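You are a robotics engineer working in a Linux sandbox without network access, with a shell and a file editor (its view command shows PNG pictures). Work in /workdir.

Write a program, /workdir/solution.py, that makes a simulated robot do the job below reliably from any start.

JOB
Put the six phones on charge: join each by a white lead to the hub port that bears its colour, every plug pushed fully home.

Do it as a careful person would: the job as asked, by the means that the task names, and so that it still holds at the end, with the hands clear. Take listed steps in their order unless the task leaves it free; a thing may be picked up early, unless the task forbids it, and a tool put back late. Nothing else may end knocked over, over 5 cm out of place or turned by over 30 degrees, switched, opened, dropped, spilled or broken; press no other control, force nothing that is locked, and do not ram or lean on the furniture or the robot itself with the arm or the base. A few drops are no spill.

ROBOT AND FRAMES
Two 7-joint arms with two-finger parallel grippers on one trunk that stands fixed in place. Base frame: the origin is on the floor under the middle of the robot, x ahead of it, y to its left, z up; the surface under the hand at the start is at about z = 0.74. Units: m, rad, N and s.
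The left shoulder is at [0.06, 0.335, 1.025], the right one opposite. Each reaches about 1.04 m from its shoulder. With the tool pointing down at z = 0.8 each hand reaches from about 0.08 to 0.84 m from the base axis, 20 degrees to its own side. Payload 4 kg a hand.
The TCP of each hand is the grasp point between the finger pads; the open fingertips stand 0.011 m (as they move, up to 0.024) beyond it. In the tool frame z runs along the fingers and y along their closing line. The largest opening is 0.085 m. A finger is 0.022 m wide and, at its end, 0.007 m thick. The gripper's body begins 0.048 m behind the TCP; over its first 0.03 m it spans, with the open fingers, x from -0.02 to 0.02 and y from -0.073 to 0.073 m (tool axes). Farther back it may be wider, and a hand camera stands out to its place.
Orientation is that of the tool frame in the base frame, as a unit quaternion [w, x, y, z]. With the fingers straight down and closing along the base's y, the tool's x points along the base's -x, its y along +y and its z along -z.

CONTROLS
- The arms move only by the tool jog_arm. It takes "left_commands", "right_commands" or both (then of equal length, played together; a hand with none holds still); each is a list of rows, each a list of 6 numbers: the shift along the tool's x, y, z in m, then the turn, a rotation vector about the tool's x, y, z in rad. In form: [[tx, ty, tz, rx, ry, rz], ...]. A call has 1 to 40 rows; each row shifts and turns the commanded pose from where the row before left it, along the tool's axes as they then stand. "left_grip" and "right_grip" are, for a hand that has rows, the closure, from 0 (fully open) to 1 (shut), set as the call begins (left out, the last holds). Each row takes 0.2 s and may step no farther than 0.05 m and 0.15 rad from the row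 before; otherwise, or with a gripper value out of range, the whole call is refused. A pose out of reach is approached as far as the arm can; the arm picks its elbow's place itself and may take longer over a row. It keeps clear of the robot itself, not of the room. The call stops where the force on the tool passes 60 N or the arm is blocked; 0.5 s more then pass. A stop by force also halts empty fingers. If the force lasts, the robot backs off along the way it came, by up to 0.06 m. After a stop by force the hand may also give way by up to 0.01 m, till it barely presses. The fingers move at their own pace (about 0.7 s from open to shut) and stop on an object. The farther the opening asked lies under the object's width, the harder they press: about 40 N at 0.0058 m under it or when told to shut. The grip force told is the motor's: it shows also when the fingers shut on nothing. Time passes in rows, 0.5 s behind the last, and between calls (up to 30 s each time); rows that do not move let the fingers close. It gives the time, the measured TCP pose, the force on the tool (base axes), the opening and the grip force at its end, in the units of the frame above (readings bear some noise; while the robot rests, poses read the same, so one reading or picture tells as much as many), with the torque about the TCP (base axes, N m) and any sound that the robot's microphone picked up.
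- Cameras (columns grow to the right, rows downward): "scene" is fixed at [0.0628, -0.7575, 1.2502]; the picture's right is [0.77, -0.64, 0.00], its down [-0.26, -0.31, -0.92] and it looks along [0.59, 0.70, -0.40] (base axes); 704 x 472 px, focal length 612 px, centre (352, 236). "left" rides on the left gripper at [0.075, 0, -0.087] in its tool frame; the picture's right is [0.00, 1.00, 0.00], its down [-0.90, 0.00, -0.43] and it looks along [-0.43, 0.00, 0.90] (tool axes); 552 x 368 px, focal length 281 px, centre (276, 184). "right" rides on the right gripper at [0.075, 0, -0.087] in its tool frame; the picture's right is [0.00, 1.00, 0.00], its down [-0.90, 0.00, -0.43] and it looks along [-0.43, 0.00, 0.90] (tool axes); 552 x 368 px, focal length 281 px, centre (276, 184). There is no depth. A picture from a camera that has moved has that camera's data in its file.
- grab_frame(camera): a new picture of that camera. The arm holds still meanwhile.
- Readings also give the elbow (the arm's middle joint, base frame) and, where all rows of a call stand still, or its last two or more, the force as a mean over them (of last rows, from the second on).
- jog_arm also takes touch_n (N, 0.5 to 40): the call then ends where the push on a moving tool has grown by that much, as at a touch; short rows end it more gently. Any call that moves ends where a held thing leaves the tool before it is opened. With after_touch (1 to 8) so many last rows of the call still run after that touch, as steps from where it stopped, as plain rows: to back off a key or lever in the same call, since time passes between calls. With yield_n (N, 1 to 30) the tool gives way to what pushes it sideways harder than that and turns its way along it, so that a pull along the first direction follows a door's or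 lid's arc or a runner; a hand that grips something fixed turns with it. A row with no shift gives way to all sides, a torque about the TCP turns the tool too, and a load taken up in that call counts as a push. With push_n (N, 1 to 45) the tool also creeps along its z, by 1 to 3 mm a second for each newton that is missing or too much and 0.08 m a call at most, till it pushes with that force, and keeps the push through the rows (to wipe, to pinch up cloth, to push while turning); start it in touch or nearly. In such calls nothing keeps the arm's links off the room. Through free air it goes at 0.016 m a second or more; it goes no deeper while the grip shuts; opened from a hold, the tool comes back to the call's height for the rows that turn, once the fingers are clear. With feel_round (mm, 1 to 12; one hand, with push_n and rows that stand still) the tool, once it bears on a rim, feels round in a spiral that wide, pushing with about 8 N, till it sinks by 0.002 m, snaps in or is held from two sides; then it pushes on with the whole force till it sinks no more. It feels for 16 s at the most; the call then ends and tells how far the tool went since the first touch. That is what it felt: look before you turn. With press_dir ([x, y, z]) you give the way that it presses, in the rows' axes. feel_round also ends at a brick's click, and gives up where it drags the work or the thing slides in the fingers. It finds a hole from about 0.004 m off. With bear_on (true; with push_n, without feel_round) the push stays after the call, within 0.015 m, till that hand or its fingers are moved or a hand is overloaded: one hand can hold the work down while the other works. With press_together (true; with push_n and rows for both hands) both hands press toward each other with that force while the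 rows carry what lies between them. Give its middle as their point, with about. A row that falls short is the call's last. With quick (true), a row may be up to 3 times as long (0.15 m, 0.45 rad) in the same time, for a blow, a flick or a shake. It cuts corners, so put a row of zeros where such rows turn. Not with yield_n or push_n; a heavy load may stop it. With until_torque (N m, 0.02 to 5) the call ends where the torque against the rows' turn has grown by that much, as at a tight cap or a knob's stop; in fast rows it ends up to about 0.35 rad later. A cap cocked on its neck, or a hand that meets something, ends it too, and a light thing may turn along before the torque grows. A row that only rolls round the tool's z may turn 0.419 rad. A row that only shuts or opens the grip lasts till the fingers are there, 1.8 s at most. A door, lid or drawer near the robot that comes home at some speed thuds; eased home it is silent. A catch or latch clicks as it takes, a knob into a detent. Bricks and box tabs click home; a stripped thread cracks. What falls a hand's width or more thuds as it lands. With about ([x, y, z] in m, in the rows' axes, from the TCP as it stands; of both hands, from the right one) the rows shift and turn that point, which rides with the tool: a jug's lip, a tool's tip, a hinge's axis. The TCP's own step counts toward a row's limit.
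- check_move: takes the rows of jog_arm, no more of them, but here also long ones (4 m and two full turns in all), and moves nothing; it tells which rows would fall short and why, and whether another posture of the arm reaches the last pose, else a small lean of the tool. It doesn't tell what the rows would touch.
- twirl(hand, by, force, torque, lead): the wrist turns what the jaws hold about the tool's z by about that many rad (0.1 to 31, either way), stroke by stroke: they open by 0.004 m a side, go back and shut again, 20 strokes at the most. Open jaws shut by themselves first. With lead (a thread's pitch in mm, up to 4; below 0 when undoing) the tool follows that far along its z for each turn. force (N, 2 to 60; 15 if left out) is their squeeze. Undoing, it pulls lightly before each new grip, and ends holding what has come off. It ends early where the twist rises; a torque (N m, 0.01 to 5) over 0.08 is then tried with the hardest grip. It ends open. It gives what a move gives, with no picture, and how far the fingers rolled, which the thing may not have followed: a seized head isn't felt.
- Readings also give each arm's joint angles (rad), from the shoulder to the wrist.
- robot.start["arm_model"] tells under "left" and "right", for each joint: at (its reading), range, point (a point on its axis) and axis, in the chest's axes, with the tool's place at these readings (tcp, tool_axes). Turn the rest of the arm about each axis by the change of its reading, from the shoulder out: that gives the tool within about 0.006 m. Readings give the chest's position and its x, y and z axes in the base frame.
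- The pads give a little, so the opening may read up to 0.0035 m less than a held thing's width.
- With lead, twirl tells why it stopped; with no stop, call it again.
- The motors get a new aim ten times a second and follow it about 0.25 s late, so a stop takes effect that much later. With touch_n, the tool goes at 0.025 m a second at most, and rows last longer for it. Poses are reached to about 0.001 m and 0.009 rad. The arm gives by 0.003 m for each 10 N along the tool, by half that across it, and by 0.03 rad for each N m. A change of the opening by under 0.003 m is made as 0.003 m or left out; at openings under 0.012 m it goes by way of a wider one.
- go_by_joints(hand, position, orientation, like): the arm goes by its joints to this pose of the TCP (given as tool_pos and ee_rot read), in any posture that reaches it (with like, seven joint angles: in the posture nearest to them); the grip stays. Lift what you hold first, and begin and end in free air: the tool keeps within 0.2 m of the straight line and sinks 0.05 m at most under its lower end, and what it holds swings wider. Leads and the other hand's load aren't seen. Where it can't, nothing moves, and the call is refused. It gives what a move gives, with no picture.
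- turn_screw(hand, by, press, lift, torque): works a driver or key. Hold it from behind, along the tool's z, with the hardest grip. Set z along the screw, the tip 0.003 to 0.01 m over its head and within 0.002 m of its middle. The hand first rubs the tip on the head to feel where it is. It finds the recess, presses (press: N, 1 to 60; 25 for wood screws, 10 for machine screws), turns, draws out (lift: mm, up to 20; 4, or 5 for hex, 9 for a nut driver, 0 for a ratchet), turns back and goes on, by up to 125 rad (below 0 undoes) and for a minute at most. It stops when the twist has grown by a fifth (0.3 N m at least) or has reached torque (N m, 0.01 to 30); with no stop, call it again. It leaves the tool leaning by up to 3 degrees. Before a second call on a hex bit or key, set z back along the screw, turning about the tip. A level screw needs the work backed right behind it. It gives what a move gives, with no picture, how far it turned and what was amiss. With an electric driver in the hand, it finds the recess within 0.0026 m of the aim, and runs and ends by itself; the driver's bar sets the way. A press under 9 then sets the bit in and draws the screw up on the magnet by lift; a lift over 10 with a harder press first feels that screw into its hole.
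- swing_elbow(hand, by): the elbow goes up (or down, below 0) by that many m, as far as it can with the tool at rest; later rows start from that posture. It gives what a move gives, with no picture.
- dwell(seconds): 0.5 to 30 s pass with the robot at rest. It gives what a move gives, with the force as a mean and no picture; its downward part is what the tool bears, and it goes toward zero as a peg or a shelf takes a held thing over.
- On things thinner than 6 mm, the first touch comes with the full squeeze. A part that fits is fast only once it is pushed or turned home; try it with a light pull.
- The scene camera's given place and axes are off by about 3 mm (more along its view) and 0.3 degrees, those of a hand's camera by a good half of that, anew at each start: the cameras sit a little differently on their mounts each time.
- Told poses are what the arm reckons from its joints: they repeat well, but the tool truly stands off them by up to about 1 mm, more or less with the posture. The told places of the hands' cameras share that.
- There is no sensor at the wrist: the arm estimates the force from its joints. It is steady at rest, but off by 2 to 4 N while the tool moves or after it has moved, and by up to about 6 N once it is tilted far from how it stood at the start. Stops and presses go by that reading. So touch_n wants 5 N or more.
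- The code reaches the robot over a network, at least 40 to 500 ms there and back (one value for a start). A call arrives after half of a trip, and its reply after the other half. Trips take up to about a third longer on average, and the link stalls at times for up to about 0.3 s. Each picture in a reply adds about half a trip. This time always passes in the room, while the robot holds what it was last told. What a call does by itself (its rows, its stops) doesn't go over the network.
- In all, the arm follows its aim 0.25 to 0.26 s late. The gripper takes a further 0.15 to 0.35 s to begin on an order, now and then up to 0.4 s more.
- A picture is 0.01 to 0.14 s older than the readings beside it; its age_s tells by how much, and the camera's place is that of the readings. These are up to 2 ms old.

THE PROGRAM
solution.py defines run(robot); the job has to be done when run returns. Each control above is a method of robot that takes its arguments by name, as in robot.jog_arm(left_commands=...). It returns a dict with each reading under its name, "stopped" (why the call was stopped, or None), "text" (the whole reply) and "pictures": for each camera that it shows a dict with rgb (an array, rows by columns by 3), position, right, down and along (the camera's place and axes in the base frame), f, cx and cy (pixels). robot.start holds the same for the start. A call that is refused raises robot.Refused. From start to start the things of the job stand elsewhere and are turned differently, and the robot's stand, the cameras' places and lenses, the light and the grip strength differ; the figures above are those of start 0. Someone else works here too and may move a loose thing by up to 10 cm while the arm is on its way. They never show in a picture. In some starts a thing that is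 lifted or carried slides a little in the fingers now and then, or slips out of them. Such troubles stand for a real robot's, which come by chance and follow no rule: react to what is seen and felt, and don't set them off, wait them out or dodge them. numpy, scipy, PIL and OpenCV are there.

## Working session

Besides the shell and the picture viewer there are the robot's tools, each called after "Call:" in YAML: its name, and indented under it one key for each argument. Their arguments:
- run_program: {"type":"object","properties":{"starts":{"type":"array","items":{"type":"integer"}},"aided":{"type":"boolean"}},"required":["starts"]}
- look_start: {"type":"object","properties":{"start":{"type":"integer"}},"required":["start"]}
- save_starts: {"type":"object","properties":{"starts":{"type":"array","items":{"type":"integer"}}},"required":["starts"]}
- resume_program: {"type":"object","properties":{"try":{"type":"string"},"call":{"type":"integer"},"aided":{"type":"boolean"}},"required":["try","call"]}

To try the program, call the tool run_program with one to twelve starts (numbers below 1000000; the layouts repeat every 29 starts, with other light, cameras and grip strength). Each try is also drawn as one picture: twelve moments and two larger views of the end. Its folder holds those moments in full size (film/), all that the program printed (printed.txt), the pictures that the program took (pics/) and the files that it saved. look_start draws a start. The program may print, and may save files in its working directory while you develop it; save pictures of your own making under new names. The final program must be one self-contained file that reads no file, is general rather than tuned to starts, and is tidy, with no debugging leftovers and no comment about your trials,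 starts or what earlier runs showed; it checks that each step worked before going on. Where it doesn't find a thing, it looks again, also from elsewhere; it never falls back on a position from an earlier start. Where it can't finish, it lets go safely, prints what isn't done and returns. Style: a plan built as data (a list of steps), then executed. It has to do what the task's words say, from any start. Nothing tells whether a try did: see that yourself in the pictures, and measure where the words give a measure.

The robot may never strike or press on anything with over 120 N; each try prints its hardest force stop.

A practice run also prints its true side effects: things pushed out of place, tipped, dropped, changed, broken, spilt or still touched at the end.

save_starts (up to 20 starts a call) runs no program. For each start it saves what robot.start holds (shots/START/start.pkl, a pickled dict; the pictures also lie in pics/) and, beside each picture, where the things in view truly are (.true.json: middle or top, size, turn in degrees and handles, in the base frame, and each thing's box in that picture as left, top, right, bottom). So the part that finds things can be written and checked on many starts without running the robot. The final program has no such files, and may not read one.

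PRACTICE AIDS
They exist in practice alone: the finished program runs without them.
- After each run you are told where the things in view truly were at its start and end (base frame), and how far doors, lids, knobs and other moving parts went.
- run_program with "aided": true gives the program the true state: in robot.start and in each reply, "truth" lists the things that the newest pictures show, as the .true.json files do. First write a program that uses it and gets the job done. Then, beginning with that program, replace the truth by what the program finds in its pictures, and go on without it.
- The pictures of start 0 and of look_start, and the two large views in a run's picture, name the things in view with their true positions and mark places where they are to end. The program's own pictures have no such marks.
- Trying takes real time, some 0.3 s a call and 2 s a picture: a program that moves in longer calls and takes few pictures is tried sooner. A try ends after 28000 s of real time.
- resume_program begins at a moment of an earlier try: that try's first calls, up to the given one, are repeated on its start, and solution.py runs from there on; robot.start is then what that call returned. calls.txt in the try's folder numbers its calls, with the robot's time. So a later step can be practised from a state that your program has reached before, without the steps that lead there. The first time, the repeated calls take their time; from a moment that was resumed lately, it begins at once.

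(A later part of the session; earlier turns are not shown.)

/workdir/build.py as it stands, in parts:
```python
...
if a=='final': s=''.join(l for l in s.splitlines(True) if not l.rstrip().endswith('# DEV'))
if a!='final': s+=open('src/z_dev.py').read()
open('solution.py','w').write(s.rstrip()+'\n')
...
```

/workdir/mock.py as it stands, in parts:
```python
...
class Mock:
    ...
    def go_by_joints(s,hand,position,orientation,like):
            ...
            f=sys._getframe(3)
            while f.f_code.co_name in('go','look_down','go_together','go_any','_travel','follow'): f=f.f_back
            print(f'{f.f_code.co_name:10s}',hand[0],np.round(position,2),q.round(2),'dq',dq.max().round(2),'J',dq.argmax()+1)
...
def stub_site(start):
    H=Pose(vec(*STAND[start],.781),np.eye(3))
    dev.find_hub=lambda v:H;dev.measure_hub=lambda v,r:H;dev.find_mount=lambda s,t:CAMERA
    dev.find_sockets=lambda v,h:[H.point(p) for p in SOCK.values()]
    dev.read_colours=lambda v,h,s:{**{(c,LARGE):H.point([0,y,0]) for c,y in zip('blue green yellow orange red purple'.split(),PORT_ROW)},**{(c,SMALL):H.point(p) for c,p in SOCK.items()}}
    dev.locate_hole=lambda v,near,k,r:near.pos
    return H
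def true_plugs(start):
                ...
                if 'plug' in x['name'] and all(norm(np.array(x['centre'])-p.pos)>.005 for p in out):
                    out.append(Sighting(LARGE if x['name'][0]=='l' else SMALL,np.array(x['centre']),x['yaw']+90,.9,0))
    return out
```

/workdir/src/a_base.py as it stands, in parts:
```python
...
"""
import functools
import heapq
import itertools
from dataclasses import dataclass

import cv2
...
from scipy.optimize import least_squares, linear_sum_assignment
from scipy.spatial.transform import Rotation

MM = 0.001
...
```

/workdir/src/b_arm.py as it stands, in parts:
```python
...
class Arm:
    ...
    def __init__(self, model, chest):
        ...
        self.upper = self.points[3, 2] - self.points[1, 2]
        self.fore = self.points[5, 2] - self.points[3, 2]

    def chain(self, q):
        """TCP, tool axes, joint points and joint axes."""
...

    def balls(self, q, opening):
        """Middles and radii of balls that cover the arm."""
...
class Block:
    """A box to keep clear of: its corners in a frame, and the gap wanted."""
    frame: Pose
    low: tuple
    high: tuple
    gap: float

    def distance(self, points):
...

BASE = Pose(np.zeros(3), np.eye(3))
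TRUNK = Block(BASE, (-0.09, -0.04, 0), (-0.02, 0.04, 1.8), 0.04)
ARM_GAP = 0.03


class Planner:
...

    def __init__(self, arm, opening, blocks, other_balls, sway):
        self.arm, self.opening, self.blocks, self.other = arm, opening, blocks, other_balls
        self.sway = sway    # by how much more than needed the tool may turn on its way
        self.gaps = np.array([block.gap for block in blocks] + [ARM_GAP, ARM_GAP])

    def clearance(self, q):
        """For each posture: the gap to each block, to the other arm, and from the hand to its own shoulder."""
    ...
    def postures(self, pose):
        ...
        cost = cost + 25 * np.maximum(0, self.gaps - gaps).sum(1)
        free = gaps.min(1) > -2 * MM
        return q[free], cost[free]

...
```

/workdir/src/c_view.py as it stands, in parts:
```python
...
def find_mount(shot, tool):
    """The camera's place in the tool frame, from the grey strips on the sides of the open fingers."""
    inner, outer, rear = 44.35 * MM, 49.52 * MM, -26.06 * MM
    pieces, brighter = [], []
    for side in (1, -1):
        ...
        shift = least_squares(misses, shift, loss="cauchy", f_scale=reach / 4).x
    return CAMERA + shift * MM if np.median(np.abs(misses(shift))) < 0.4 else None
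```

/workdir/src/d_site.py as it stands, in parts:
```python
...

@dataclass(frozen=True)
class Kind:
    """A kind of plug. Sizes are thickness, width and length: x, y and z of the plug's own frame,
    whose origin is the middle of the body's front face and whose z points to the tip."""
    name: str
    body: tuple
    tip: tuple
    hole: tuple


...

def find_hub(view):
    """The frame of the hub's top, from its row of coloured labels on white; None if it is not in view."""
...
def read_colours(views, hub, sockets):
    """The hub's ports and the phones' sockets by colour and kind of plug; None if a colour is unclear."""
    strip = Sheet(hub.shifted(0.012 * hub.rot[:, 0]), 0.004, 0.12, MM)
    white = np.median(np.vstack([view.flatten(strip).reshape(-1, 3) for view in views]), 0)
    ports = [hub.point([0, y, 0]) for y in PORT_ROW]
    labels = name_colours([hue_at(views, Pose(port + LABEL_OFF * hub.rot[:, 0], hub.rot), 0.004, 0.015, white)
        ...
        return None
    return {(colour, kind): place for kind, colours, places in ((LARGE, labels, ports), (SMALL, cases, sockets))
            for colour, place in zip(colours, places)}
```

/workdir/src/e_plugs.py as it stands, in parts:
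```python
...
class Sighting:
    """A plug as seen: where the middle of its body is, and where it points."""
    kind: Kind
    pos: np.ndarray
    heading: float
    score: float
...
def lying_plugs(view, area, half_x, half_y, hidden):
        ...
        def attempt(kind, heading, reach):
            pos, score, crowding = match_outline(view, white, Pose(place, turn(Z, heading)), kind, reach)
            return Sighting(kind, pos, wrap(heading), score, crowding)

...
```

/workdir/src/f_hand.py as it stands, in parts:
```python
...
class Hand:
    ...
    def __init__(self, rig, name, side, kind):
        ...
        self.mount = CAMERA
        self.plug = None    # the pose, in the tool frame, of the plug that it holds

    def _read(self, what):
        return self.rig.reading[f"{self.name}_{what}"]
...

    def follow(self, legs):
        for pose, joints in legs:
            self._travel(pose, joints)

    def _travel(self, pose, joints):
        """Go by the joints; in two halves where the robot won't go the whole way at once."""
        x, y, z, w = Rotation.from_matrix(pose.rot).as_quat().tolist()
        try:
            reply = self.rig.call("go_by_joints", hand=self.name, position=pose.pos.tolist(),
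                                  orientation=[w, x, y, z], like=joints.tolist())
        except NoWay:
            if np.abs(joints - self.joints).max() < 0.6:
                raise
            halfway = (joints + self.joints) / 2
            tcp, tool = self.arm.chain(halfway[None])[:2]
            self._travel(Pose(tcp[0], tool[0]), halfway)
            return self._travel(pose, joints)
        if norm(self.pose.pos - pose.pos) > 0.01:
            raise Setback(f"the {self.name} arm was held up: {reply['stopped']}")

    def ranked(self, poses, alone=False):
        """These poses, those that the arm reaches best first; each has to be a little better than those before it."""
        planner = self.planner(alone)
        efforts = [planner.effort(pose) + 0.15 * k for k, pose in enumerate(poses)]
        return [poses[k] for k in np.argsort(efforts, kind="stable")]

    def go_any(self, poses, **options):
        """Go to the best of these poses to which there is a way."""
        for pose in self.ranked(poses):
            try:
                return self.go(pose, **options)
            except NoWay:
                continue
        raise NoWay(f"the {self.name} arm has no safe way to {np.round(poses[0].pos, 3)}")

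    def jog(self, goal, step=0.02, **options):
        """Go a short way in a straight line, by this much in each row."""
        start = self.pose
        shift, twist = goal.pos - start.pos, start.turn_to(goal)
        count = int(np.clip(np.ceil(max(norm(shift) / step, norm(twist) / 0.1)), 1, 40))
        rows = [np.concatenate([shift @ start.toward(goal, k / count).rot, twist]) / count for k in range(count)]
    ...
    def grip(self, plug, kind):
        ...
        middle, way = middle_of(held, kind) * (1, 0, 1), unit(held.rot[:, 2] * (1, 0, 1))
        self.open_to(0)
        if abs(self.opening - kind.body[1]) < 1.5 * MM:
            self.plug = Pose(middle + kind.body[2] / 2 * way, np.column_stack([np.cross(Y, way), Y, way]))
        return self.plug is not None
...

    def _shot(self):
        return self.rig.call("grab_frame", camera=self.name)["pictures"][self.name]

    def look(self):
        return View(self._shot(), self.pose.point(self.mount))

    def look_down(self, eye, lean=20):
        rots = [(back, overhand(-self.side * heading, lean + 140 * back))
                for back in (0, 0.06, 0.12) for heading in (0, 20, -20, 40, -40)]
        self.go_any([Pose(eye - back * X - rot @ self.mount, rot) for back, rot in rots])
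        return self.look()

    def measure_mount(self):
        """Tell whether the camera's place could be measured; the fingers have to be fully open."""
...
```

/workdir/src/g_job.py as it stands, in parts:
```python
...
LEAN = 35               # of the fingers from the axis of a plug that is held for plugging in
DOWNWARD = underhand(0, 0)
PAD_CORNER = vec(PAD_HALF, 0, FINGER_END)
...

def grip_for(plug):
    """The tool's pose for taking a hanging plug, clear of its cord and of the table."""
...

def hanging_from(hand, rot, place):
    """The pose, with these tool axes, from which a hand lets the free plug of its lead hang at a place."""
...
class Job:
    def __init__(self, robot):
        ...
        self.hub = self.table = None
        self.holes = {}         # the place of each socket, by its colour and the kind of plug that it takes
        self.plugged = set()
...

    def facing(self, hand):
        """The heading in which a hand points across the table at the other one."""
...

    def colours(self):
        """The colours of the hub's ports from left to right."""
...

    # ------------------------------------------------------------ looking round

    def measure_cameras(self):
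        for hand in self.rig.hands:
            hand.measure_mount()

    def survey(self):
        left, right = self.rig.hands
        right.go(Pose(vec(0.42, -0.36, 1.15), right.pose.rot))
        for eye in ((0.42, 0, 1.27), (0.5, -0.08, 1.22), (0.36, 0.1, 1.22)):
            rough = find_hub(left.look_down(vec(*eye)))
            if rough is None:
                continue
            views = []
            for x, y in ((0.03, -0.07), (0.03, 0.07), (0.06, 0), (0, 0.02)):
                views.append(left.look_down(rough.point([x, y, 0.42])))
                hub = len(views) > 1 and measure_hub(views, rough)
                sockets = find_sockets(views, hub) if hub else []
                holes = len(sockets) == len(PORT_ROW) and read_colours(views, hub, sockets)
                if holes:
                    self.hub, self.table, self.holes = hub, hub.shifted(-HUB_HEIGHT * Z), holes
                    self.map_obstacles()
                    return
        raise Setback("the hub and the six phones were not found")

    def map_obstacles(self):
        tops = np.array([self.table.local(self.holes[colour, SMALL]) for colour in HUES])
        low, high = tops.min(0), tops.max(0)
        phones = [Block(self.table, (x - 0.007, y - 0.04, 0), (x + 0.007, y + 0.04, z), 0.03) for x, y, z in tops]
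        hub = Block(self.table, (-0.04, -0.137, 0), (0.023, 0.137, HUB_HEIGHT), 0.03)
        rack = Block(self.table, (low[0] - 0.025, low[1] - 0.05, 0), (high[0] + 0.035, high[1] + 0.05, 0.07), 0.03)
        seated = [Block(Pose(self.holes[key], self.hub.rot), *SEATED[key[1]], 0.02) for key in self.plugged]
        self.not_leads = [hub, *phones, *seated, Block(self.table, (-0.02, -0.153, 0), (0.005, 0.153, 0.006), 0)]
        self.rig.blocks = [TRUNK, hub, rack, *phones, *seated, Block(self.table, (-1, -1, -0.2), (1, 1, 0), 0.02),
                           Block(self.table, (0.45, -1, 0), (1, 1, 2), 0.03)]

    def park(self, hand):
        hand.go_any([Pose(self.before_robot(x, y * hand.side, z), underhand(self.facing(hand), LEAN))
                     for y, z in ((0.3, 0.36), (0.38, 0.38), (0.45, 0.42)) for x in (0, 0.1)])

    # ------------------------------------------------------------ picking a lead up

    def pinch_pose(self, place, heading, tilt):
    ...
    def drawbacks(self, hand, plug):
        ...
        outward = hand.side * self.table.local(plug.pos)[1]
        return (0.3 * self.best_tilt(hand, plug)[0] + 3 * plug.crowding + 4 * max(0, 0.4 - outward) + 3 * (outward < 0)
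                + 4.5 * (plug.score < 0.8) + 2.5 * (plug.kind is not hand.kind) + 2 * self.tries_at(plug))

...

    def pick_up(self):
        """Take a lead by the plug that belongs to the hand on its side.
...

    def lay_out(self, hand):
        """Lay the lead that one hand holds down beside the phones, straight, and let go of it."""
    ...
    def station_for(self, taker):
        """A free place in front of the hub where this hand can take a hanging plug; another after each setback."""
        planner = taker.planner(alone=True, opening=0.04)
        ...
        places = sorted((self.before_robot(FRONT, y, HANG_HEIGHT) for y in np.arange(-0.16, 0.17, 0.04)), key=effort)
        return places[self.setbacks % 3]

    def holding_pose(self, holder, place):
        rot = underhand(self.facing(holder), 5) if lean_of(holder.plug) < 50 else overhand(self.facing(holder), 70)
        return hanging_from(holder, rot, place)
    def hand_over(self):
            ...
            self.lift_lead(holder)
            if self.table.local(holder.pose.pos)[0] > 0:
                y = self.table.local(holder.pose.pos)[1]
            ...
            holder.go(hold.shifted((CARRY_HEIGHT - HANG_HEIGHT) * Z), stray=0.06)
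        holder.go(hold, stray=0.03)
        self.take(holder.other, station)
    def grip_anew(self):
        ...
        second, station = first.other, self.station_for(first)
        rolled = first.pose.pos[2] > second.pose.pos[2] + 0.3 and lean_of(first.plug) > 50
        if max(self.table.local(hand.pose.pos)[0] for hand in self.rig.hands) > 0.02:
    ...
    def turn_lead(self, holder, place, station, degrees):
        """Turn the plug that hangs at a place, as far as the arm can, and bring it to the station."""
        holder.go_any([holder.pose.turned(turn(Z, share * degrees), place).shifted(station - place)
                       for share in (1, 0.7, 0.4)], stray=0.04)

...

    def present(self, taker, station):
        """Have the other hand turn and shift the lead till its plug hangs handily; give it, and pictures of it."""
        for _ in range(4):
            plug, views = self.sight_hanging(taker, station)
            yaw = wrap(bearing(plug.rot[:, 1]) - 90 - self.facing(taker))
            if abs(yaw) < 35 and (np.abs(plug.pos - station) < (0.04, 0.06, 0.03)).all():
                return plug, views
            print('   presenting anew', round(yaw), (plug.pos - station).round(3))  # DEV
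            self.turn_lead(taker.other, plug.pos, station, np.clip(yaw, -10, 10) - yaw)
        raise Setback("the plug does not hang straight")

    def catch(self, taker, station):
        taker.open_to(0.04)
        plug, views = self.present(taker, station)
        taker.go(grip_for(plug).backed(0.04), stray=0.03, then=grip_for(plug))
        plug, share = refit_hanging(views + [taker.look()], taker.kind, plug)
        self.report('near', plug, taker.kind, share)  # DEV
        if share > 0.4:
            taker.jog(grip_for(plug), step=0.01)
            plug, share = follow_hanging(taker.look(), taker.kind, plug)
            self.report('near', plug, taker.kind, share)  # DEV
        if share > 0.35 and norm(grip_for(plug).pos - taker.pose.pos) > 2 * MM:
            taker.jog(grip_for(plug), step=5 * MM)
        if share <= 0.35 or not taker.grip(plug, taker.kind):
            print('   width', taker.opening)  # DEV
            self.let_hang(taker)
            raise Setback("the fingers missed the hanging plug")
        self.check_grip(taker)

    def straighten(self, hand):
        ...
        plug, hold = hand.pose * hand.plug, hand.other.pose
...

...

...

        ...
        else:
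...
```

```bash
cd /workdir && python3 - <<'EOF'
import re
def sub(f,a,b,n=1):
    s=open(f).read(); assert s.count(a)>=1,(f,a); assert n==0 or s.count(a)==n,(f,a,s.count(a)); open(f,'w').write(s.replace(a,b))
sub('src/a_base.py','from scipy.spatial.transform import Rotation\n','from scipy.spatial.transform import Rotation, Slerp\n')
f='src/b_arm.py'
sub(f,'''    def balls(self, q, opening):''','''    def even_parts(self, q0, q1):
        """Postures on the way from one to another, so close together that the tool turns evenly between them."""
        for count in itertools.count(1):
            q = np.linspace(q0, q1, 4 * count + 1)
            tool = Rotation.from_matrix(self.chain(q)[1])
            even = Slerp(np.arange(0, len(q), 4), tool[::4])(np.arange(len(q)))
            if (even.inv() * tool).magnitude().max() < np.radians(1.7):
                return q[4::4]

    def balls(self, q, opening):''')
sub(f,'''    """A box to keep clear of: its corners in a frame, and the gap wanted."""
    frame: Pose
    low: tuple
    high: tuple
    gap: float
''','''    """A box to keep clear of: its corners in a frame, the gap wanted, and the least gap."""
    frame: Pose
    low: tuple
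    high: tuple
    gap: float
    least: float = -2 * MM
''')
sub(f,'''BASE = Pose(np.zeros(3), np.eye(3))
TRUNK = Block(BASE, (-0.09, -0.04, 0), (-0.02, 0.04, 1.8), 0.04)
ARM_GAP = 0.03
''','''BASE = Pose(np.zeros(3), np.eye(3))
ARM_GAP, LEAST_ARM_GAP = 0.03, 4 * MM
TRUNK = Block(BASE, (-0.09, -0.04, 0), (-0.02, 0.04, 1.8), 0.04, LEAST_ARM_GAP)
''')
sub(f,'''    def __init__(self, arm, opening, blocks, other_balls, sway):
        self.arm, self.opening, self.blocks, self.other = arm, opening, blocks, other_balls
        self.sway = sway    # by how much more than needed the tool may turn on its way
        self.gaps = np.array([block.gap for block in blocks] + [ARM_GAP, ARM_GAP])
''','''    def __init__(self, arm, opening, blocks, other_balls, sway):
        self.arm, self.opening, self.blocks, self.other = arm, opening, blocks, other_balls
        self.sway = sway    # by how much more than needed the tool may turn on its way
        self.gaps = np.array([block.gap for block in blocks] + 2 * [ARM_GAP])
        self.least = np.array([block.least for block in blocks] + 2 * [LEAST_ARM_GAP])
''')
sub(f,'''        free = gaps.min(1) > -2 * MM
        return''','''        free = (gaps > self.least).all(1)
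        for refused in self.arm.refused:
            free &= np.abs(q - refused).max(1) > 0.15
        return''')
sub(f,'''        self.fore = self.points[5, 2] - self.points[3, 2]
''','''        self.fore = self.points[5, 2] - self.points[3, 2]
        self.refused = []   # postures to which the robot would not go lately
''')
f='src/f_hand.py'
s=open(f).read()
a=s.index('    def follow(self, legs):');b=s.index('    def jog(self, goal')
s=s[:a]+'''    def follow(self, legs):
        """Go through these poses in these postures. The robot carries a thing only where the tool turns evenly."""
        for pose, joints in legs:
            parts = self.arm.even_parts(self.joints, joints) if self.plug else joints[None]
            stops = [Pose(*stop) for stop in zip(*self.arm.chain(parts)[:2])]
            try:
                for stop, like in zip(stops[:-1] + [pose], parts):
                    self._travel(stop, like)
            except NoWay:
                self.arm.refused.append(joints)
                raise

    def _travel(self, pose, joints):
        x, y, z, w = Rotation.from_matrix(pose.rot).as_quat().tolist()
        reply = self.rig.call("go_by_joints", hand=self.name, position=pose.pos.tolist(),
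                              orientation=[w, x, y, z], like=joints.tolist())
        if np.abs(self.joints - joints).max() > 0.1: print('   OFF', self.name, (self.joints - joints).round(2))  # DEV
        if norm(self.pose.pos - pose.pos) > 0.01 or np.abs(self.joints - joints).max() > 0.4:
            raise Setback(f"the {self.name} arm did not get where it was sent: {reply['stopped']}")

    def ranked(self, poses, alone=False):
        """These poses, those that the arm reaches best first; each has to be a little better than those before it."""
        planner = self.planner(alone)
        efforts = [planner.effort(pose) + 0.15 * k for k, pose in enumerate(poses)]
        return [poses[k] for k in np.argsort(efforts, kind="stable")]

    def go_first(self, poses, **options):
        """Go to the first of these poses to which there is a way."""
        for pose in poses:
            try:
                return self.go(pose, **options)
            except NoWay:
                continue
        raise NoWay(f"the {self.name} arm has no safe way to {np.round(poses[0].pos, 3)}")

    def go_any(self, poses, **options):
        """Go to the best of these poses to which there is a way."""
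        self.go_first(self.ranked(poses), **options)

'''+s[b:]
a=s.index('    def _shot(self):');b=s.index('    def look_down(')
s=s[:a]+'''    def look(self):
        """Take a picture. Fully open fingers show in it where the camera truly sits."""
        shot = self.rig.call("grab_frame", camera=self.name)["pictures"][self.name]
        if self.mount is CAMERA and self.opening > FULL_OPENING - MM:
            self.mount = find_mount(shot, self.pose)
        return View(shot, self.pose.point(self.mount))

'''+s[b:]
a=s.index('    def measure_mount(self):')
s=s[:a].rstrip()+'\n\n\n'
s=s.replace('''        self.plug = None    # the pose, in the tool frame, of the plug that it holds
''','''        self.plug = None        # the pose, in the tool frame, of the plug that it holds
        self.doubtful = False   # whether that pose may be wrong
''').replace('''        self.open_to(0)
        if abs(''','''        self.open_to(0)
        self.doubtful = False
        if abs(''')
open(f,'w').write(s)
f='src/c_view.py'
sub(f,'''    """The camera's place in the tool frame, from the grey strips on the sides of the open fingers."""''','''    """The camera's place in the tool frame, from the grey strips on the sides of the open fingers.

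    Where they don't show clearly, it is the place that the camera is meant to have."""''')
sub(f,"< 0.4 else None","< 0.4 else CAMERA")
EOF
python3 - <<'EOF'
import os
os.chdir('/workdir')
exec(open('dev.py').read())
# how closely do joints follow `like`, in the old batch?
D=[]
for run in sorted(glob.glob('runs/021_start*')):
    for n,k,r in load(run,False):
        if n=='go_by_joints' and not isinstance(r,str): D.append(np.abs(np.array(r[k['hand']+'_joint angles'])-k['like']).max())
D=np.array(D);print(len(D),np.percentile(D,[50,90,99,99.9]),np.sort(D)[-12:])
EOF
cat t37.py; sed -n 1,200p runs/021_start0/dbg.txt | cut -c1-170 | head -70
```

```text
3226 [0.0266 0.0837 0.2395 0.5016] [0.3826 0.3896 0.4049 0.4215 0.428  0.4297 0.4405 0.4875 0.5058 0.6354 1.0492 1.1978]
from mock import *
import mock
dev.print=lambda *a,**k:None
fh=dev.find_hub
for s in range(29):
    sh=pickle.load(open(f'shots/{s}/start.pkl','rb'))['pictures']['scene'];h=fh(View(sh,np.array(sh['position'])))
    if h is None: print(s,'no hub');continue
    c=h.pos;STAND[s]=(round((c[0]-.372)/.05)*.05+.372,round(c[1]/.05)*.05)
    H=stub_site(s);j=Job(Mock(s));j.measure_cameras();j.survey();P=true_plugs(s);o=[]
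    for p in P:
        l=H.local(p.pos);h=j.rig.left if l[1]>0 else j.rig.right
        near=min([norm(p.pos-q.pos) for q in P if q is not p],default=1)
        e=min(j.best_tilt(h,Sighting(p.kind,p.pos,a,1,0))[0] for a in [wrap(p.heading,180)])
        if e>6 or near<.028: o.append(f"{p.kind.name[0]}{'*' if p.kind is h.kind else ''}({l[0]:.2f},{l[1]:.2f},{(p.pos[2]-.74)*1e3:.0f}) h{wrap(p.heading,180):.0f} e{e:.0f} n{near*1e3:.0f};")
    print(s,np.round(STAND[s],3),len(P),*o)
pickle.dump(STAND,open('v/stands.pkl','wb'))
[9] > pick a lead up 17.9
[13]   plugs left (0.2, 0.26) l[0.214 0.256] -24 0.96 0.00 c0.75; s[0.197 0.217] -24 0.96 0.00 c3.45; s[0.231 0.365] 6 0.95 0.00 c2.81; s[0.075 0.17 ] 15 0.93 0.00 cinf; 
[20]    pinch left large 15 -0.1
[23] > take its other plug 48.8
[37]    hang right [-8. 13.  0.] ypr [12. -1. -0.]
[37]     far 0.88 err [ 0.4  1.8 -1. ] yaw -2 tilt 1/1
[39]     near 0.83 err [ 0.3 -1.3  0.7] yaw -1 tilt 2/1
[41]     near 0.71 err [ 1.  -1.5  0.7] yaw -1 tilt 2/1
[43]     held 0.56 err [ 0.4 -1.3  0.7] yaw -1 tilt 1/1 moved [0.4 0.  0.2] grip [-1.2 -0.  -3.8] lean 35
[43] > hold both plugs tip first 86.9
[45]    STOPPED go_by_joints stopped (right hand): the held thing left the tool; the commanded pose is now the measured one
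[45] hold both plugs tip first: the plug slipped out of the right hand
[45] > take its other plug 99.8
[58]    hang right [ -1. -13.   1.] ypr [10. -2.  1.]
[58]     far 0.85 err [-0.4 -0.8  1.3] yaw 0 tilt 2/1
[60]     near 0.84 err [-0.5  0.5 -0.1] yaw -0 tilt 1/1
[62]     near 0.85 err [-0.4  1.  -0.1] yaw -0 tilt 1/1
[64]     held 0.62 err [-0.4  1.6 -0.7] yaw 0 tilt 1/1 moved [0.9 0.1 0.4] grip [-0.3 -0.1 -4.8] lean 35
[64] > hold both plugs tip first 144.0
[65]    REFUSED go_by_joints it found no way there; nothing moved
[81]    hang left [10. -4.  8.] ypr [-45.   9.  -0.]
[81]     far 0.83 err [-0.8  0.4  0.8] yaw -1 tilt 9/10
[81]    presenting anew -45 [ 0.01  -0.004  0.008]
[88]    hang left [ 4.  3. -1.] ypr [-14.   9.  -1.]
[88]     far 0.82 err [-0.6 -0.5 -0.5] yaw 1 tilt 9/10
[90]     near 0.84 err [-0.   0.1  0.3] yaw 1 tilt 9/10
[92]     near 0.51 err [0.9 2.3 1.3] yaw 0 tilt 9/13
[95]     held 0.56 err [1.7 7.  4.8] yaw 0 tilt 9/11 moved [-4.3 -0.4 -2. ] grip [ 3.6  0.4 -0.1] lean 35
[104]    hang left [-0.  1. -2.] ypr [-12.   8.  -1.]
[104]     far 0.86 err [-0.3 -0.7 -0. ] yaw 2 tilt 8/10
[106]     near 0.87 err [0.2 0.1 0.8] yaw 2 tilt 9/10
[108]     near 0.57 err [0.4 2.2 0.8] yaw 2 tilt 9/12
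[111]     held 0.54 err [1.4 7.8 5. ] yaw 1 tilt 9/11 moved [-4.9 -0.  -2.3] grip [2.7 0.1 0.5] lean 35
[120]    hang left [-0.  0. -2.] ypr [-11.   9.  -1.]
[120]     far 0.86 err [-0.8 -0.2 -0.3] yaw 3 tilt 9/10
[122]     near 0.88 err [-0.2  1.1  1. ] yaw 4 tilt 9/10
[124]     near 0.66 err [0.3 2.  1. ] yaw 4 tilt 9/12
[127]     held 0.51 err [0.3 6.5 4.3] yaw 1 tilt 9/11 moved [-5.2 -0.5 -2.5] grip [3.1 0.5 0.3] lean 35
[136]    hang left [-1.  0. -2.] ypr [-11.   8.  -1.]
[136]     far 0.85 err [-0.8 -0.2 -0.2] yaw 3 tilt 8/10
[138]     near 0.87 err [-0.4  0.7  1.1] yaw 3 tilt 8/10
[140]     near 0.59 err [0.6 3.  2.1] yaw 3 tilt 8/12
[143]     held 0.52 err [1.3 7.5 5.5] yaw 1 tilt 8/11 moved [-3.9 -0.2 -1.8] grip [ 2.7  0.2 -0.1] lean 35
[145] hold both plugs tip first: the plug could not be taken tip first
[145] > take its other plug 284.0
[155]    hang left [12. -5.  7.] ypr [-45.   9.  -1.]
[155]     far 0.81 err [-0.2  0.5  0.6] yaw -1 tilt 9/10
[155]    presenting anew -45 [ 0.012 -0.005  0.007]
[162]    hang left [ 4. -0. -1.] ypr [-31.  10.  -1.]
[162]     far 0.79 err [-0.6 -0.6 -0.3] yaw 0 tilt 10/11
[164]     near 0.79 err [-0.5  0.5  0.2] yaw -1 tilt 10/11
[166]     near 0.61 err [0.4 1.  1.2] yaw -1 tilt 10/13
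[169]     held 0.41 err [4.8 8.1 6.3] yaw -1 tilt 10/11 moved [-6.9 -0.7 -3.3] grip [3.6 0.7 2.3] lean 35
[178]    hang left [-4.  5.  0.] ypr [-32.  10.   1.]
[178]     far 0.79 err [-0.8  0.1  0.5] yaw -2 tilt 10/11
[180]     near 0.8 err [-0.6  0.5  0.4] yaw -1 tilt 10/11
[182]     near 0.54 err [0.2 0.8 1.4] yaw -1 tilt 10/13
[185]     held 0.45 err [3.8 6.9 6. ] yaw -1 tilt 10/11 moved [-6.4 -0.6 -3.1] grip [3.8 0.6 1.5] lean 35
[194]    hang left [-4.  4.  0.] ypr [-31.  10.   1.]
[194]     far 0.8 err [-0.7 -0.   0.6] yaw -1 tilt 10/11
[196]     near 0.8 err [-0.3  0.7  0.5] yaw -1 tilt 10/11
[198]     near 0.59 err [1.  1.  1.5] yaw -1 tilt 10/13
[201]     held 0.44 err [4.3 7.4 5.1] yaw -1 tilt 10/11 moved [-5.8 -0.5 -2.7] grip [3.5 0.5 0.8] lean 35
[210]    hang left [-4.  4. -1.] ypr [-31.   9.   1.]
[210]     far 0.78 err [-0.  -0.2 -0.2] yaw -1 tilt 9/11
[212]     near 0.78 err [-0.1 -0.4 -0.2] yaw -1 tilt 10/11
[214]     near 0.6 err [0.3 0.5 0.8] yaw -1 tilt 10/13
[217]     held 0.47 err [4.  8.1 6. ] yaw -1 tilt 10/11 moved [-6.5 -0.6 -3.1] grip [3.4 0.6 2.1] lean 35
[219] take its other plug: the plug could not be taken tip first
[219] > take its other plug 423.6
```

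```bash
cd /workdir && python3 - <<'EOF'
def sub(f,a,b,n=1):
    s=open(f).read(); assert s.count(a)>=1,(f,a); assert n==0 or s.count(a)==n,(f,a,s.count(a)); open(f,'w').write(s.replace(a,b))
def cut(f,a,b,new):
    s=open(f).read(); i=s.index(a); j=s.index(b,i+1) if b else len(s); open(f,'w').write(s[:i]+new+s[j:])
sub('src/f_hand.py','.max() > 0.4:\n            raise','.max() > 0.8:\n            raise')
sub('src/f_hand.py',"> 0.1: print('   OFF'","> 0.4: print('   OFF'")
sub('src/a_base.py','from dataclasses import dataclass\n','from dataclasses import dataclass, field, replace\n')
f='src/d_site.py'
sub(f,'''def find_hub(view):''','''@dataclass
class Link:
    """A phone and the port of its colour: where the socket for each kind of plug is, and which kinds are in."""
    colour: str
    holes: dict
    plugged: set = field(default_factory=set)


def find_hub(view):''')
sub(f,'''"""The hub's ports and the phones' sockets by colour and kind of plug; None if a colour is unclear."""''','''"""The links that are to be made, port by port from the left; None if a colour is unclear."""''')
sub(f,"ports = [hub.point([0, y, 0]) for y in PORT_ROW]","ports = [hub.point([0, y, 0]) for y in PORT_ROW[::-1]]")
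cut(f,"    return {(colour, kind): place for",None,'''    return [Link(colour, {LARGE: port, SMALL: sockets[cases.index(colour)]}) for colour, port in zip(labels, ports)]


''')
f='src/e_plugs.py'
sub(f,'''    """A plug as seen: where the middle of its body is, and where it points."""
    kind: Kind
''','''    """A plug as seen: where the middle of its body is, and where it points."""
    view: View
    kind: Kind
''')
sub(f,"return Sighting(kind, pos,","return Sighting(view, kind, pos,")
f='src/g_job.py'
sub(f,'''DOWNWARD = underhand(0, 0)''','''MOST_LEAN = 42
DOWNWARD = underhand(0, 0)''')
cut(f,'def grip_for(plug):','def hanging_from(','''def grip_for(plug, lean=LEAN):
    """The tool's pose for taking a hanging plug, clear of its cord and of the table."""
    pitch = pitch_of(plug)
    return plug * held_at(np.clip(lean, max(24 + pitch, min(32 + pitch, MOST_LEAN)), 65 + pitch)).inverse()


def well_held(hand):
    """Whether a hand holds its plug so that it can push it home."""
    if hand.plug is None or hand.doubtful:
        return False
    across, _, behind = hand.plug.local(PAD_CORNER)
    return -6 * MM < across < 8.5 * MM and -9 * MM < behind < -1.2 * MM and 22 < lean_of(hand.plug) < MOST_LEAN + 2


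def picked_off_table(hand):
    return lean_of(hand.plug) > 50


''')
cut(f,'''        self.holes = {}         # the place''','    def facing(','''        self.links = []
        self.not_leads = []     # blocks that are passed over in the search for loose plugs
        self.bare = set()       # overlooks from which no plug was seen
        self.tried = []         # places where a hand has reached for a plug
        self.attempt = 0        # how often the present step has been tried before
        self.pops_checked = 0

''')
cut(f,'    def colours(self):','    def park(','''    # ------------------------------------------------------------ looking round

    def measure_cameras(self):
        for hand in self.rig.hands:
            hand.look()
            for x in (0.35, 0.45, 0.55):
                if hand.mount is CAMERA:
                    hand.look_down(vec(x, 0.35 * hand.side, 1.27))

    def survey(self):
        left, right = self.rig.hands
        self.measure_cameras()
        right.go(Pose(vec(0.42, -0.36, 1.15), right.pose.rot))
        for eye in ((0.42, 0, 1.27), (0.5, -0.08, 1.22), (0.36, 0.1, 1.22)):
            rough = find_hub(left.look_down(vec(*eye) + 0.01 * self.attempt * Y))
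            if rough is None:
                continue
            views = []
            for x, y in ((0.03, -0.07), (0.03, 0.07), (0.06, 0), (0, 0.02)):
                views.append(left.look_down(rough.point([x, y, 0.42])))
                hub = len(views) > 1 and measure_hub(views, rough)
                sockets = find_sockets(views, hub) if hub else []
                links = len(sockets) == len(PORT_ROW) and read_colours(views, hub, sockets)
                if links:
                    self.hub, self.table, self.links = hub, hub.shifted(-HUB_HEIGHT * Z), links
                    self.map_obstacles()
                    return
        raise Setback("the hub and the six phones were not found")

    def map_obstacles(self):
        tops = np.array([self.table.local(link.holes[SMALL]) for link in self.links])
        low, high = tops.min(0), tops.max(0)
        phones = [Block(self.table, (x - 0.007, y - 0.04, 0), (x + 0.007, y + 0.04, z), 0.03) for x, y, z in tops]
        hub = Block(self.table, (-0.04, -0.137, 0), (0.023, 0.137, HUB_HEIGHT), 0.03)
        rack = Block(self.table, (low[0] - 0.025, low[1] - 0.05, 0), (high[0] + 0.035, high[1] + 0.05, 0.07), 0.03)
        seated = [Block(Pose(link.holes[kind], self.hub.rot), *SEATED[kind], 0.02)
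                  for link in self.links for kind in link.plugged]
        self.not_leads = [hub, *phones, *seated, Block(self.table, (-0.02, -0.153, 0), (0.005, 0.153, 0.006), 0)]
        self.rig.blocks = [TRUNK, hub, rack, *phones, *seated, Block(self.table, (-1, -1, -0.2), (1, 1, 0), 0.02),
                           Block(self.table, (0.45, -1, 0), (1, 1, 2), 0.03)]

    def pops_heard(self):
        return sum("pop" in sound for sound in self.rig.sounds)

    def look_for_empty_sockets(self):
        """After a plug was heard to come out, find out which."""
        left, right = self.rig.hands
        self.park(right)
        views = [left.look_down(self.hub.point([x, y, 0.46])) for x, y in ((0.03, -0.07), (0.06, 0), (0.03, 0.07))]
        for link in self.links:
            link.plugged = {kind for kind in link.plugged
                            if locate_hole(views, Pose(link.holes[kind], self.hub.rot), kind, 0.005) is None}
        self.pops_checked = self.pops_heard()
        self.map_obstacles()

''')
sub(f,'''    # ------------------------------------------------------------ picking a lead up
''','''    def hands_clear(self):
        return all(abs(hand.pose.pos[1]) > 0.28 and self.table.local(hand.pose.pos)[2] > 0.3 for hand in self.rig.hands)

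    def draw_back(self):
        for hand in self.rig.hands:
            self.park(hand)

    def let_go(self):
        """Lay what the hands still hold on the strip in front of the hub, and draw them back."""
        for hand in sorted((hand for hand in self.rig.hands if hand.plug), key=lambda hand: hand.pose.pos[2]):
            with contextlib.suppress(Setback):
                if not hand.other.plug:
                    self.park(hand.other)
                    rots = underhand(self.facing(hand), LEAN), overhand(self.facing(hand), 20)
                    hand.go_any([Pose(self.table.point([FRONT, y * hand.side, 0.06]), rot)
                                 for y in (0.1, 0) for rot in rots], stray=0.08)
            with contextlib.suppress(Setback):
                self.let_hang(hand)
        with contextlib.suppress(Setback):
            self.draw_back()

    # ------------------------------------------------------------ picking a lead up
''')
sub('src/a_base.py','import functools\n','import contextlib\nimport functools\n')
sub(f,'''        return (0.3 * self.best_tilt(hand, plug)[0] + 3 * plug.crowding + 4 * max(0, 0.4 - outward) + 3 * (outward < 0)
                + 4.5 * (plug.score < 0.8) + 2.5 * (plug.kind is not hand.kind) + 2 * self.tries_at(plug))''',
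'''        return (0.3 * min(self.best_tilt(hand, plug)[0], 7) + 3 * plug.crowding + 4 * max(0, 0.4 - outward)
                + 3 * (outward < 0) + 4.5 * (plug.score < 0.8) + 2.5 * (plug.kind is not hand.kind)
                + 1.2 * self.tries_at(plug))''')
cut(f,'    def pick_up(self):','    def lay_out(','''    def look_closer(self, hand, plug):
        """A lying plug as the hand sees it from just above."""
        near = Pose(vec(*plug.pos[:2], self.table.pos[2]), np.eye(3))
        seen = [other for other in lying_plugs(hand.look(), near, 0.03, 0.03, self.not_leads)
                if other.kind is plug.kind and abs(wrap(other.heading - plug.heading)) < 25]
        if not seen:
            raise Setback("the plug is not where it was")
        return min(seen, key=lambda other: norm(other.pos - plug.pos))

    def pick_up(self):
        """Take a lead by the plug that belongs to the hand on its side, or bring such a plug within reach.

        A plug that the fingers can't get round is drawn free; a lead of which only the other plug shows is laid out."""
        hand, plug = self.choose_plug()
        tries, (effort, tilt) = self.tries_at(plug), self.best_tilt(hand, plug)
        self.tried.append(plug.pos)
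        self.park(hand.other)
        if np.isinf(effort) or (tries + (plug.crowding > 0.45)) % 2:
            return self.drag_free(hand, plug)
        self.pinch(hand, plug, tilt, (4.5 if tries else 2.8) * MM)
        self.tried = [place for place in self.tried if norm(place - plug.pos) > 0.1]
        if plug.kind is not hand.kind:
            self.lay_out(hand)

    def pinch(self, hand, plug, tilt, leeway):
        """Take a lying plug, unless something stops the fingertips more than leeway above the table."""
        gape = plug.kind.body[1] + 0.012
        hand.open_to(gape)
        pinch = self.pinch_pose(plug.pos, plug.heading, tilt)
        hand.go(pinch.backed(0.08), then=pinch)
        plug = self.look_closer(hand, plug)
        pinch = self.pinch_pose(plug.pos, plug.heading, tilt)
        hand.jog(pinch.backed(0.03))
        hand.jog(pinch.shifted(9 * MM * Z))
        hand.nudge(-0.016 * Z, step=1.5 * MM, touch_n=7)
        standoff = hand.pose.pos[2] - pinch.pos[2]
        print('   pinch', hand.name, plug.kind.name, tilt, round(standoff * 1e3, 1))  # DEV
        hand.nudge(1.5 * MM * Z)
        lying = Pose(plug.pos + plug.kind.body[2] / 2 * along(plug.heading), underhand(plug.heading, 90))
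        if standoff < leeway and not hand.grip(lying, plug.kind):
            print('   width', hand.opening)  # DEV
            hand.release(gape)
        hand.jog(hand.pose.backed(0.08))
        if not hand.plug:
            raise Setback("the fingers could not get round the plug")

    def ways_out(self, hand, plug):
        """Shifts that bring a lying plug to a free place within reach, the best first."""
        sheet = Sheet(Pose(plug.pos, np.eye(3)), 0.16, 0.16, 2 * MM)
        white = plug.view.flatten(sheet, np.clip(whiteness(plug.view, self.not_leads) / 0.3, 0, 1))
        clutter = sheet.mean(white, (0.05, 0.05))

        def drawbacks(way):
            x, y, _ = self.table.local(plug.pos + way)
            if not (FRONT < x < 0.33 and abs(y) < 0.38):
                return np.inf
            path = clutter[tuple((sheet.middle + np.linspace(0, way[:2], 5)[1:] / sheet.step).astype(int).T)]
            effort = self.best_tilt(hand, replace(plug, pos=plug.pos + way))[0]
            return 0.3 * effort + 10 * path[-1] + 5 * path.mean() + 5 * norm(way) - 0.2 * unit(way) @ along(plug.heading)

        ways = [length * along(heading) for length in (0.04, 0.08, 0.12) for heading in range(0, 360, 45)]
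        costs = [drawbacks(way) for way in ways]
        return [ways[k] for k in np.argsort(costs) if np.isfinite(costs[k])]

    def drag_free(self, hand, plug):
        """Draw a lying plug to a better place, with the shut fingertips on its top."""
        hand.open_to(0)
        top = vec(*plug.pos[:2], self.table.pos[2] + plug.kind.body[0])
        rots = [(lean, overhand(self.facing(hand) + aside * hand.side, lean))
                for lean in (25, 5, -20) for aside in (0, 30, 60, 90, -30)]
        presses = hand.ranked([Pose(top - rot @ vec(-np.sign(lean) * PAD_HALF, 0, FINGER_END), rot)
                               for lean, rot in rots])
        planner = hand.planner()
        for way, press in itertools.product(self.ways_out(hand, plug)[:6], presses[:6]):
            if np.isfinite(planner.effort(press.backed(0.08), *(press.shifted(share * way) for share in (0, 0.5, 1)))):
                break
        else:
            raise Setback("there is no room to draw the plug free")
        hand.go(press.backed(0.08), then=press)
        press = press.shifted((self.look_closer(hand, plug).pos - plug.pos) * (1, 1, 0))
        hand.jog(press.shifted(8 * MM * Z))
        hand.nudge(-0.016 * Z, step=1.5 * MM, touch_n=6)
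        print('   drag', hand.name, plug.kind.name, way.round(2), round((hand.pose.pos - press.pos)[2] * 1e3, 1))  # DEV
        hand.nudge(-2.5 * MM * Z)
        hand.nudge(way, step=4 * MM, touch_n=15)
        hand.jog(hand.pose.backed(0.08))
        self.bare.clear()

    def carry(self, hand, spots, rots):
        """Let the free plug of a hanging lead hover over one of these spots, as high as need be or as it goes."""
        hand.go_first([pose for height in (CARRY_HEIGHT, 0.12, HANG_HEIGHT) for pose in hand.ranked(
            [hanging_from(hand, rot, self.table.point([x, y, height])) for x, y in spots for rot in rots])], stray=0.06)

    def lift_lead(self, hand):
        """Raise a held plug till the lead hangs free; off the table, midway between the phones and the table's side."""
        x, y, z = self.table.local(hand.pose.pos)
        rots = [underhand(self.facing(hand), lean) for lean in (5, 20, LEAN)]
        if picked_off_table(hand):
            rots = [overhand(-hand.side * heading, lean) for lean in (70, 85, 50) for heading in (45, 20, 0)]
            if x > FRONT / 2 or abs(y) > 0.2:
                x, y = np.clip(x, 0.03, 0.15), np.sign(y) * np.clip(abs(y), 0.24, 0.3)
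            if z < 0.15:
                hand.go_any([Pose(self.table.point([x, y, 0.16]), overhand(-hand.side * heading, lean))
                             for lean in (20, 5) for heading in (20, 0, 45)], stray=0.08)
        self.carry(hand, [(x - back, y) for back in (0, 0.08, -0.08)], rots)

''')
sub(f,"another after each setback.","another at each attempt.")
sub(f,"places[self.setbacks % 3]","places[self.attempt % 4]")
sub(f,'''rot = underhand(self.facing(holder), 5) if lean_of(holder.plug) < 50 else overhand(self.facing(holder), 70)''','''rot = overhand(self.facing(holder), 70) if picked_off_table(holder) else underhand(self.facing(holder), 5)''')
cut(f,'''            if self.table.local(holder.pose.pos)[0] > 0:''','''        holder.go(hold, stray=0.03)''','''            x, y, _ = self.table.local(holder.pose.pos)
            if x > 0 and abs(y) > 0.16:
                self.carry(holder, [(x, np.sign(y) * 0.22) for x in (FRONT, -0.05, 0)], (hold.rot, holder.pose.rot))
            self.carry(holder, [self.table.local(station)[:2]], [hold.rot])
''')
sub(f,"+ 0.3 and lean_of(first.plug) > 50","+ 0.3 and picked_off_table(first)")
sub(f,'''        holder.go_any([holder.pose.turned(turn(Z, share * degrees), place).shifted(station - place)
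                       for share in (1, 0.7, 0.4)], stray=0.04)''','''        holder.go_first([holder.pose.turned(turn(Z, share * degrees), place).shifted(station - place)
                         for share in (1, 0.8, 0.6, 0.4, 0)], stray=0.04)''')
cut(f,'    def present(','    def straighten(','''    def present(self, taker, station):
        """Have the other hand turn and shift the lead till its plug hangs handily; give it, and pictures of it."""
        def effort(plug):
            return taker.planner().effort(grip_for(plug).backed(0.04), grip_for(plug))

        for turns in range(4):
            plug, views = self.sight_hanging(taker, station)
            yaw = wrap(bearing(plug.rot[:, 1]) - 90 - self.facing(taker))
            near = (np.abs(plug.pos - station) < (0.04, 0.06, 0.03)).all()
            if abs(yaw) < 35 + 5 * turns and near and np.isfinite(effort(plug)):
                return plug, views
            best = min((-25, -10, 10, 25), key=lambda goal: abs(goal) / 25 + abs(goal - yaw) / 100
                       + effort(Pose(station, turn(Z, goal - yaw) @ plug.rot)))
            print('   presenting anew', round(yaw), best, (plug.pos - station).round(3))  # DEV
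            self.turn_lead(taker.other, plug.pos, station, best - yaw)
        raise Setback("the plug does not hang handily")

    def close_in(self, taker, plug):
        """Bring the open fingers round a hanging plug; give its pose then, and the share of it that shows.

        Where the plug backs away, the hand is pushing its cord and has to lean more."""
        for lean in (LEAN, MOST_LEAN):
            taker.jog(grip_for(plug, lean), step=0.01)
            seen, share = follow_hanging(taker.look(), taker.kind, plug)
            self.report('near', seen, taker.kind, share)  # DEV
            backed = -plug.local(seen.pos)[0]
            if backed < 3.5 * MM:
                break
            print('   pushed', round(backed * 1e3, 1))  # DEV
        grip = grip_for(seen, lean).shifted(backed * plug.rot[:, 0] * (backed > 3.5 * MM))
        if share > 0.35 and norm(grip.pos - taker.pose.pos) > 2 * MM:
            taker.jog(grip, step=5 * MM)
        return seen, share

    def catch(self, taker, station):
        taker.open_to(0.04)
        plug, views = self.present(taker, station)
        taker.go(grip_for(plug).backed(0.04), stray=0.03, then=grip_for(plug))
        plug, share = refit_hanging(views + [taker.look()], taker.kind, plug)
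        self.report('near', plug, taker.kind, share)  # DEV
        if share > 0.4:
            plug, share = self.close_in(taker, plug)
        if share <= 0.35 or not taker.grip(plug, taker.kind):
            print('   width', taker.opening)  # DEV
            self.let_hang(taker)
            raise Setback("the fingers missed the hanging plug")
        self.check_grip(taker)

''')
sub(f,'''            if not -40 < pitch_of(taker.pose * taker.plug) < 17:
                self.straighten(taker)
''','''            self.straighten(taker)
''')
sub(f,'''        if not felt:
            raise Setback("the top beside''','''        if not felt:
            hand.doubtful = self.attempt > 0
            raise Setback("the top beside''')
sub(f,'''    def plug_in(self, hand, colour, tether):
        hole, views = self.holes[colour, hand.kind], []''','''    def plug_in(self, hand, link, tether):
        hole, views = link.holes[hand.kind], []''')
sub(f,'''            raise Setback("the plug did not go in")
        hand.release(hand.kind.body[1] + 0.012)
        hand.jog(hand.pose.backed(0.07))
        hand.look()  # DEV
        self.plugged.add((colour, hand.kind))
        self.map_obstacles()
''','''            hand.doubtful = True
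            raise Setback("the plug did not go in")
        link.plugged.add(hand.kind)
        self.map_obstacles()
        hand.release(hand.kind.body[1] + 0.012)
        hand.jog(hand.pose.backed(0.07))
        hand.look()  # DEV
''')
sub(f,"def plug_phone(self, colour):","def plug_phone(self, link):")
sub(f,"socket = self.holes[colour, SMALL]","socket = link.holes[SMALL]")
sub(f,"self.plug_in(right, colour,","self.plug_in(right, link,")
sub(f,"def plug_hub(self, colour):","def plug_hub(self, link):")
sub(f,"port, tether = self.holes[colour, LARGE], (self.holes[colour, SMALL], 0.36)","port, tether = link.holes[LARGE], (link.holes[SMALL], 0.36)")
sub(f,"self.plug_in(left, colour,","self.plug_in(left, link,")
s=open(f).read().rstrip()+'''

    def unplug(self, link):
        raise Setback("the free plug was dropped")


'''
open(f,'w').write(s)
open('src/h_plan.py','w').write('''# ---------------------------------------------------------------- the plan

MOST_ATTEMPTS = 10


@dataclass
class Step:
    name: str
    done: object    # tells whether the step's aim holds
    do: object
    attempts: int = 0


def steps_for(job, number):
    """The steps that join the phone of one port's colour to that port."""
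    left, right = job.rig.hands

    def link():
        return job.links[number]

    def both_in():
        return link().plugged == {SMALL, LARGE}

    def in_hand():
        return link().plugged == {SMALL} and left.plug

    steps = [
        ("take back a lead that has come loose", lambda: not link().plugged or both_in() or in_hand(),
         lambda: job.unplug(link())),
        ("pick a lead up", lambda: link().plugged or left.plug or right.plug, job.pick_up),
        ("take its other plug", lambda: link().plugged or (left.plug and right.plug), job.hand_over),
        ("hold both plugs tip first", lambda: link().plugged or (well_held(left) and well_held(right)), job.grip_anew),
        ("plug it into the phone", lambda: link().plugged, lambda: job.plug_phone(link())),
        ("plug it into the hub", both_in, lambda: job.plug_hub(link())),
    ]
    return [Step(f"port {number + 1}: {name}", done, do) for name, done, do in steps]


def make_plan(job):
    return [
        Step("find the hub and the phones", lambda: job.links, job.survey),
        *(step for number in range(len(PORT_ROW)) for step in steps_for(job, number)),
        Step("see that no plug has come out", lambda: job.pops_checked == job.pops_heard(), job.look_for_empty_sockets),
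        Step("draw the hands back", job.hands_clear, job.draw_back),
    ]


def execute(job, plan):
    """Do the first step whose aim doesn't hold, till all hold. Give the step that could not be done, if any."""
    while True:
        step = next((step for step in plan if not step.done()), None)
        if step is None or step.attempts == MOST_ATTEMPTS:
            return step
        job.attempt = step.attempts
        step.attempts += 1
        print('>', step.name, job.rig.reading['t']); _snap(job)  # DEV
        try:
            step.do()
        except Setback as setback:
            print(f"{step.name}: {setback}")
        else:
            for hand in job.rig.hands:
                hand.arm.refused.clear()


def run(robot):
    job = Job(robot)
    job = _resumed(job)  # DEV
    failed = execute(job, make_plan(job))
    if failed is None:
        print("All six phones are on charge.")
        print(job.rig.reading['t'])  # DEV
        return
    if job.links:
        job.let_go()
    missing = [link.colour for link in job.links if len(link.plugged) < 2] if job.links else HUES
    print(f"Not done: {failed.name}. Phones that are not on charge: {', '.join(missing) or 'none'}.")
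''')
f='src/z_dev.py'
cut(f,'def _snap(job):',None,'''def _snap(job):
    if not job.links: return
    d = dict(hub=_pp(job.hub), holes={(l.colour, k.name): p for l in job.links for k, p in l.holes.items()}, plugged=[(l.colour, k.name) for l in job.links for k in l.plugged], tried=job.tried,
             bare=[(h.name, s) for h, s in job.bare], hands=[(h.mount, _pp(h.plug)) for h in job.rig.hands])
    with open('state.pkl', 'ab') as f: _pk.dump((_Rec.n, d), f)
def _resume(robot, run, call):
    _restore(robot, run, call); f = open(f'/workdir/runs/{run}/state.pkl', 'rb'); job = Job(robot); K = dict(large=LARGE, small=SMALL)
    while f.peek(1):
        n, x = _pk.load(f)
        if n <= call: d = x
    job.hub = Pose(*d['hub']); job.table = job.hub.shifted(-HUB_HEIGHT * Z); job.tried = d['tried']
    job.bare = {(getattr(job.rig, h), s) for h, s in d['bare']}
    job.links = [Link(c, {K[k]: d['holes'][c, k] for k in K}, {K[k] for k in K if (c, k) in d['plugged']}) for c in sorted(HUES, key=lambda c: -d['holes'][c, 'large'][1])]
    job.map_obstacles()
    for h, (m, p) in zip(job.rig.hands, d['hands']): h.mount, h.plug = m, p and Pose(*p)
    return job
def _resumed(job):
    return _setup(job.rig.robot) if '_setup' in globals() else job
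''')
f='mock.py'
sub(f,"dev.find_mount=lambda s,t:CAMERA","dev.find_mount=lambda s,t:CAMERA+0")
cut(f,"    dev.read_colours=","    dev.locate_hole","    dev.read_colours=lambda v,h,s:[Link(c,{LARGE:H.point([0,y,0]),SMALL:H.point(SOCK[c])}) for c,y in zip('blue green yellow orange red purple'.split(),PORT_ROW)][::-1]\n")
sub(f,"out.append(Sighting(LARGE","out.append(Sighting(None,LARGE")
sub(f,"in('go','look_down',","in('go','go_first','carry','look_down',")
f='t9.py'
sub(f,"Sighting(kind","Sighting(None,kind",0)
sub(f,"j.measure_cameras();j.survey()","j.survey();dev.whiteness=lambda v,h:None")
sub(f,"j.pick_up();j.tried=[]\n        if n%3==0","\n        for _ in range(2):\n            if not (L.plug or R.plug): j.pick_up();j.tried=[];P[0].pos=P[0].pos+getattr(j,'way',0)\n            j.way=0\n        if n%3==0")
sub(f,"j.grip_anew();j.plug_phone(colour);j.plug_hub(colour)\n","""if 'slip' in sys.argv:
            j.grip_anew()
            if n%3: j.cross_over({L:Pose(H.point([.05,H.local(j.links[n].holes[SMALL])[1]+.24,.24]),underhand(-60,35)),R:j.tool_for(R,j.links[n].holes[SMALL]).shifted(vec(.02,0,.085))})
            (L,R)[n%2].plug=None;j.hand_over()
            if n==5: j.let_go();break
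        if not (well_held(L) and well_held(R)): retry(j,j.grip_anew)
        j.plug_phone(j.links[n]);j.plug_hub(j.links[n])
    j.draw_back();assert j.hands_clear()
""")
sub(f,"def one(","""def retry(j,f):
    for j.attempt in range(4):
        try: f();j.attempt=0;return
        except NoWay as e:
            builtins.print('  retry',f.__name__,e)
            if j.attempt==3: raise
class Blank:
    def flatten(s,sheet,im): return np.zeros(sheet.shape,np.float32)
_wo=Job.ways_out
def ways_out(s,h,p):
    dev.whiteness=lambda v,h:np.zeros(1);w=_wo(s,h,replace(p,view=Blank()));s.way=w[0] if w else 0;builtins.print('  drag',s.table.local(p.pos).round(2),w[:1]);return w
Job.ways_out=ways_out
def one(""")
EOF
export OMP_NUM_THREADS=1 OPENBLAS_NUM_THREADS=1; python3 build.py && time python3 t9.py
```

```text
1929 lines
1 (0.422, -0.05) (np.float64(1454.8836826943602), 446) 25
0 (0.522, -0.05) (np.float64(1291.2449233425955), 403) 27
2 (0.472, 0) (np.float64(1384.8423162956678), 429) 25
3 (0.422, 0.05) (np.float64(1520.574425288684), 471) 32
5 (0.372, 0) no safe way to [0.387 0.105 0.905] ['plug_hub:1766', 'plug_in:1716', 'go:1063']
4 (0.372, -0.05) (np.float64(1607.7882491417831), 482) 27
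7 (0.522, -0.15) (np.float64(1280.515953255216), 398) 23
12 (0.372, -0.15) (np.float64(1551.1524271676074), 473) 21
18 (0.422, -0.1) (np.float64(1448.7366712657258), 440) 20
27 (0.522, -0.1) (np.float64(1339.0784134979103), 410) 20
28 (0.372, -0.1) (np.float64(1613.8124099691393), 488) 26
21 (0.422, 0) (np.float64(1454.6263166288722), 449) 28
13 (0.522, 0) (np.float64(1336.183723299376), 415) 21
real	2m37.738s
user	5m0.586s
sys	0m0.138s
```

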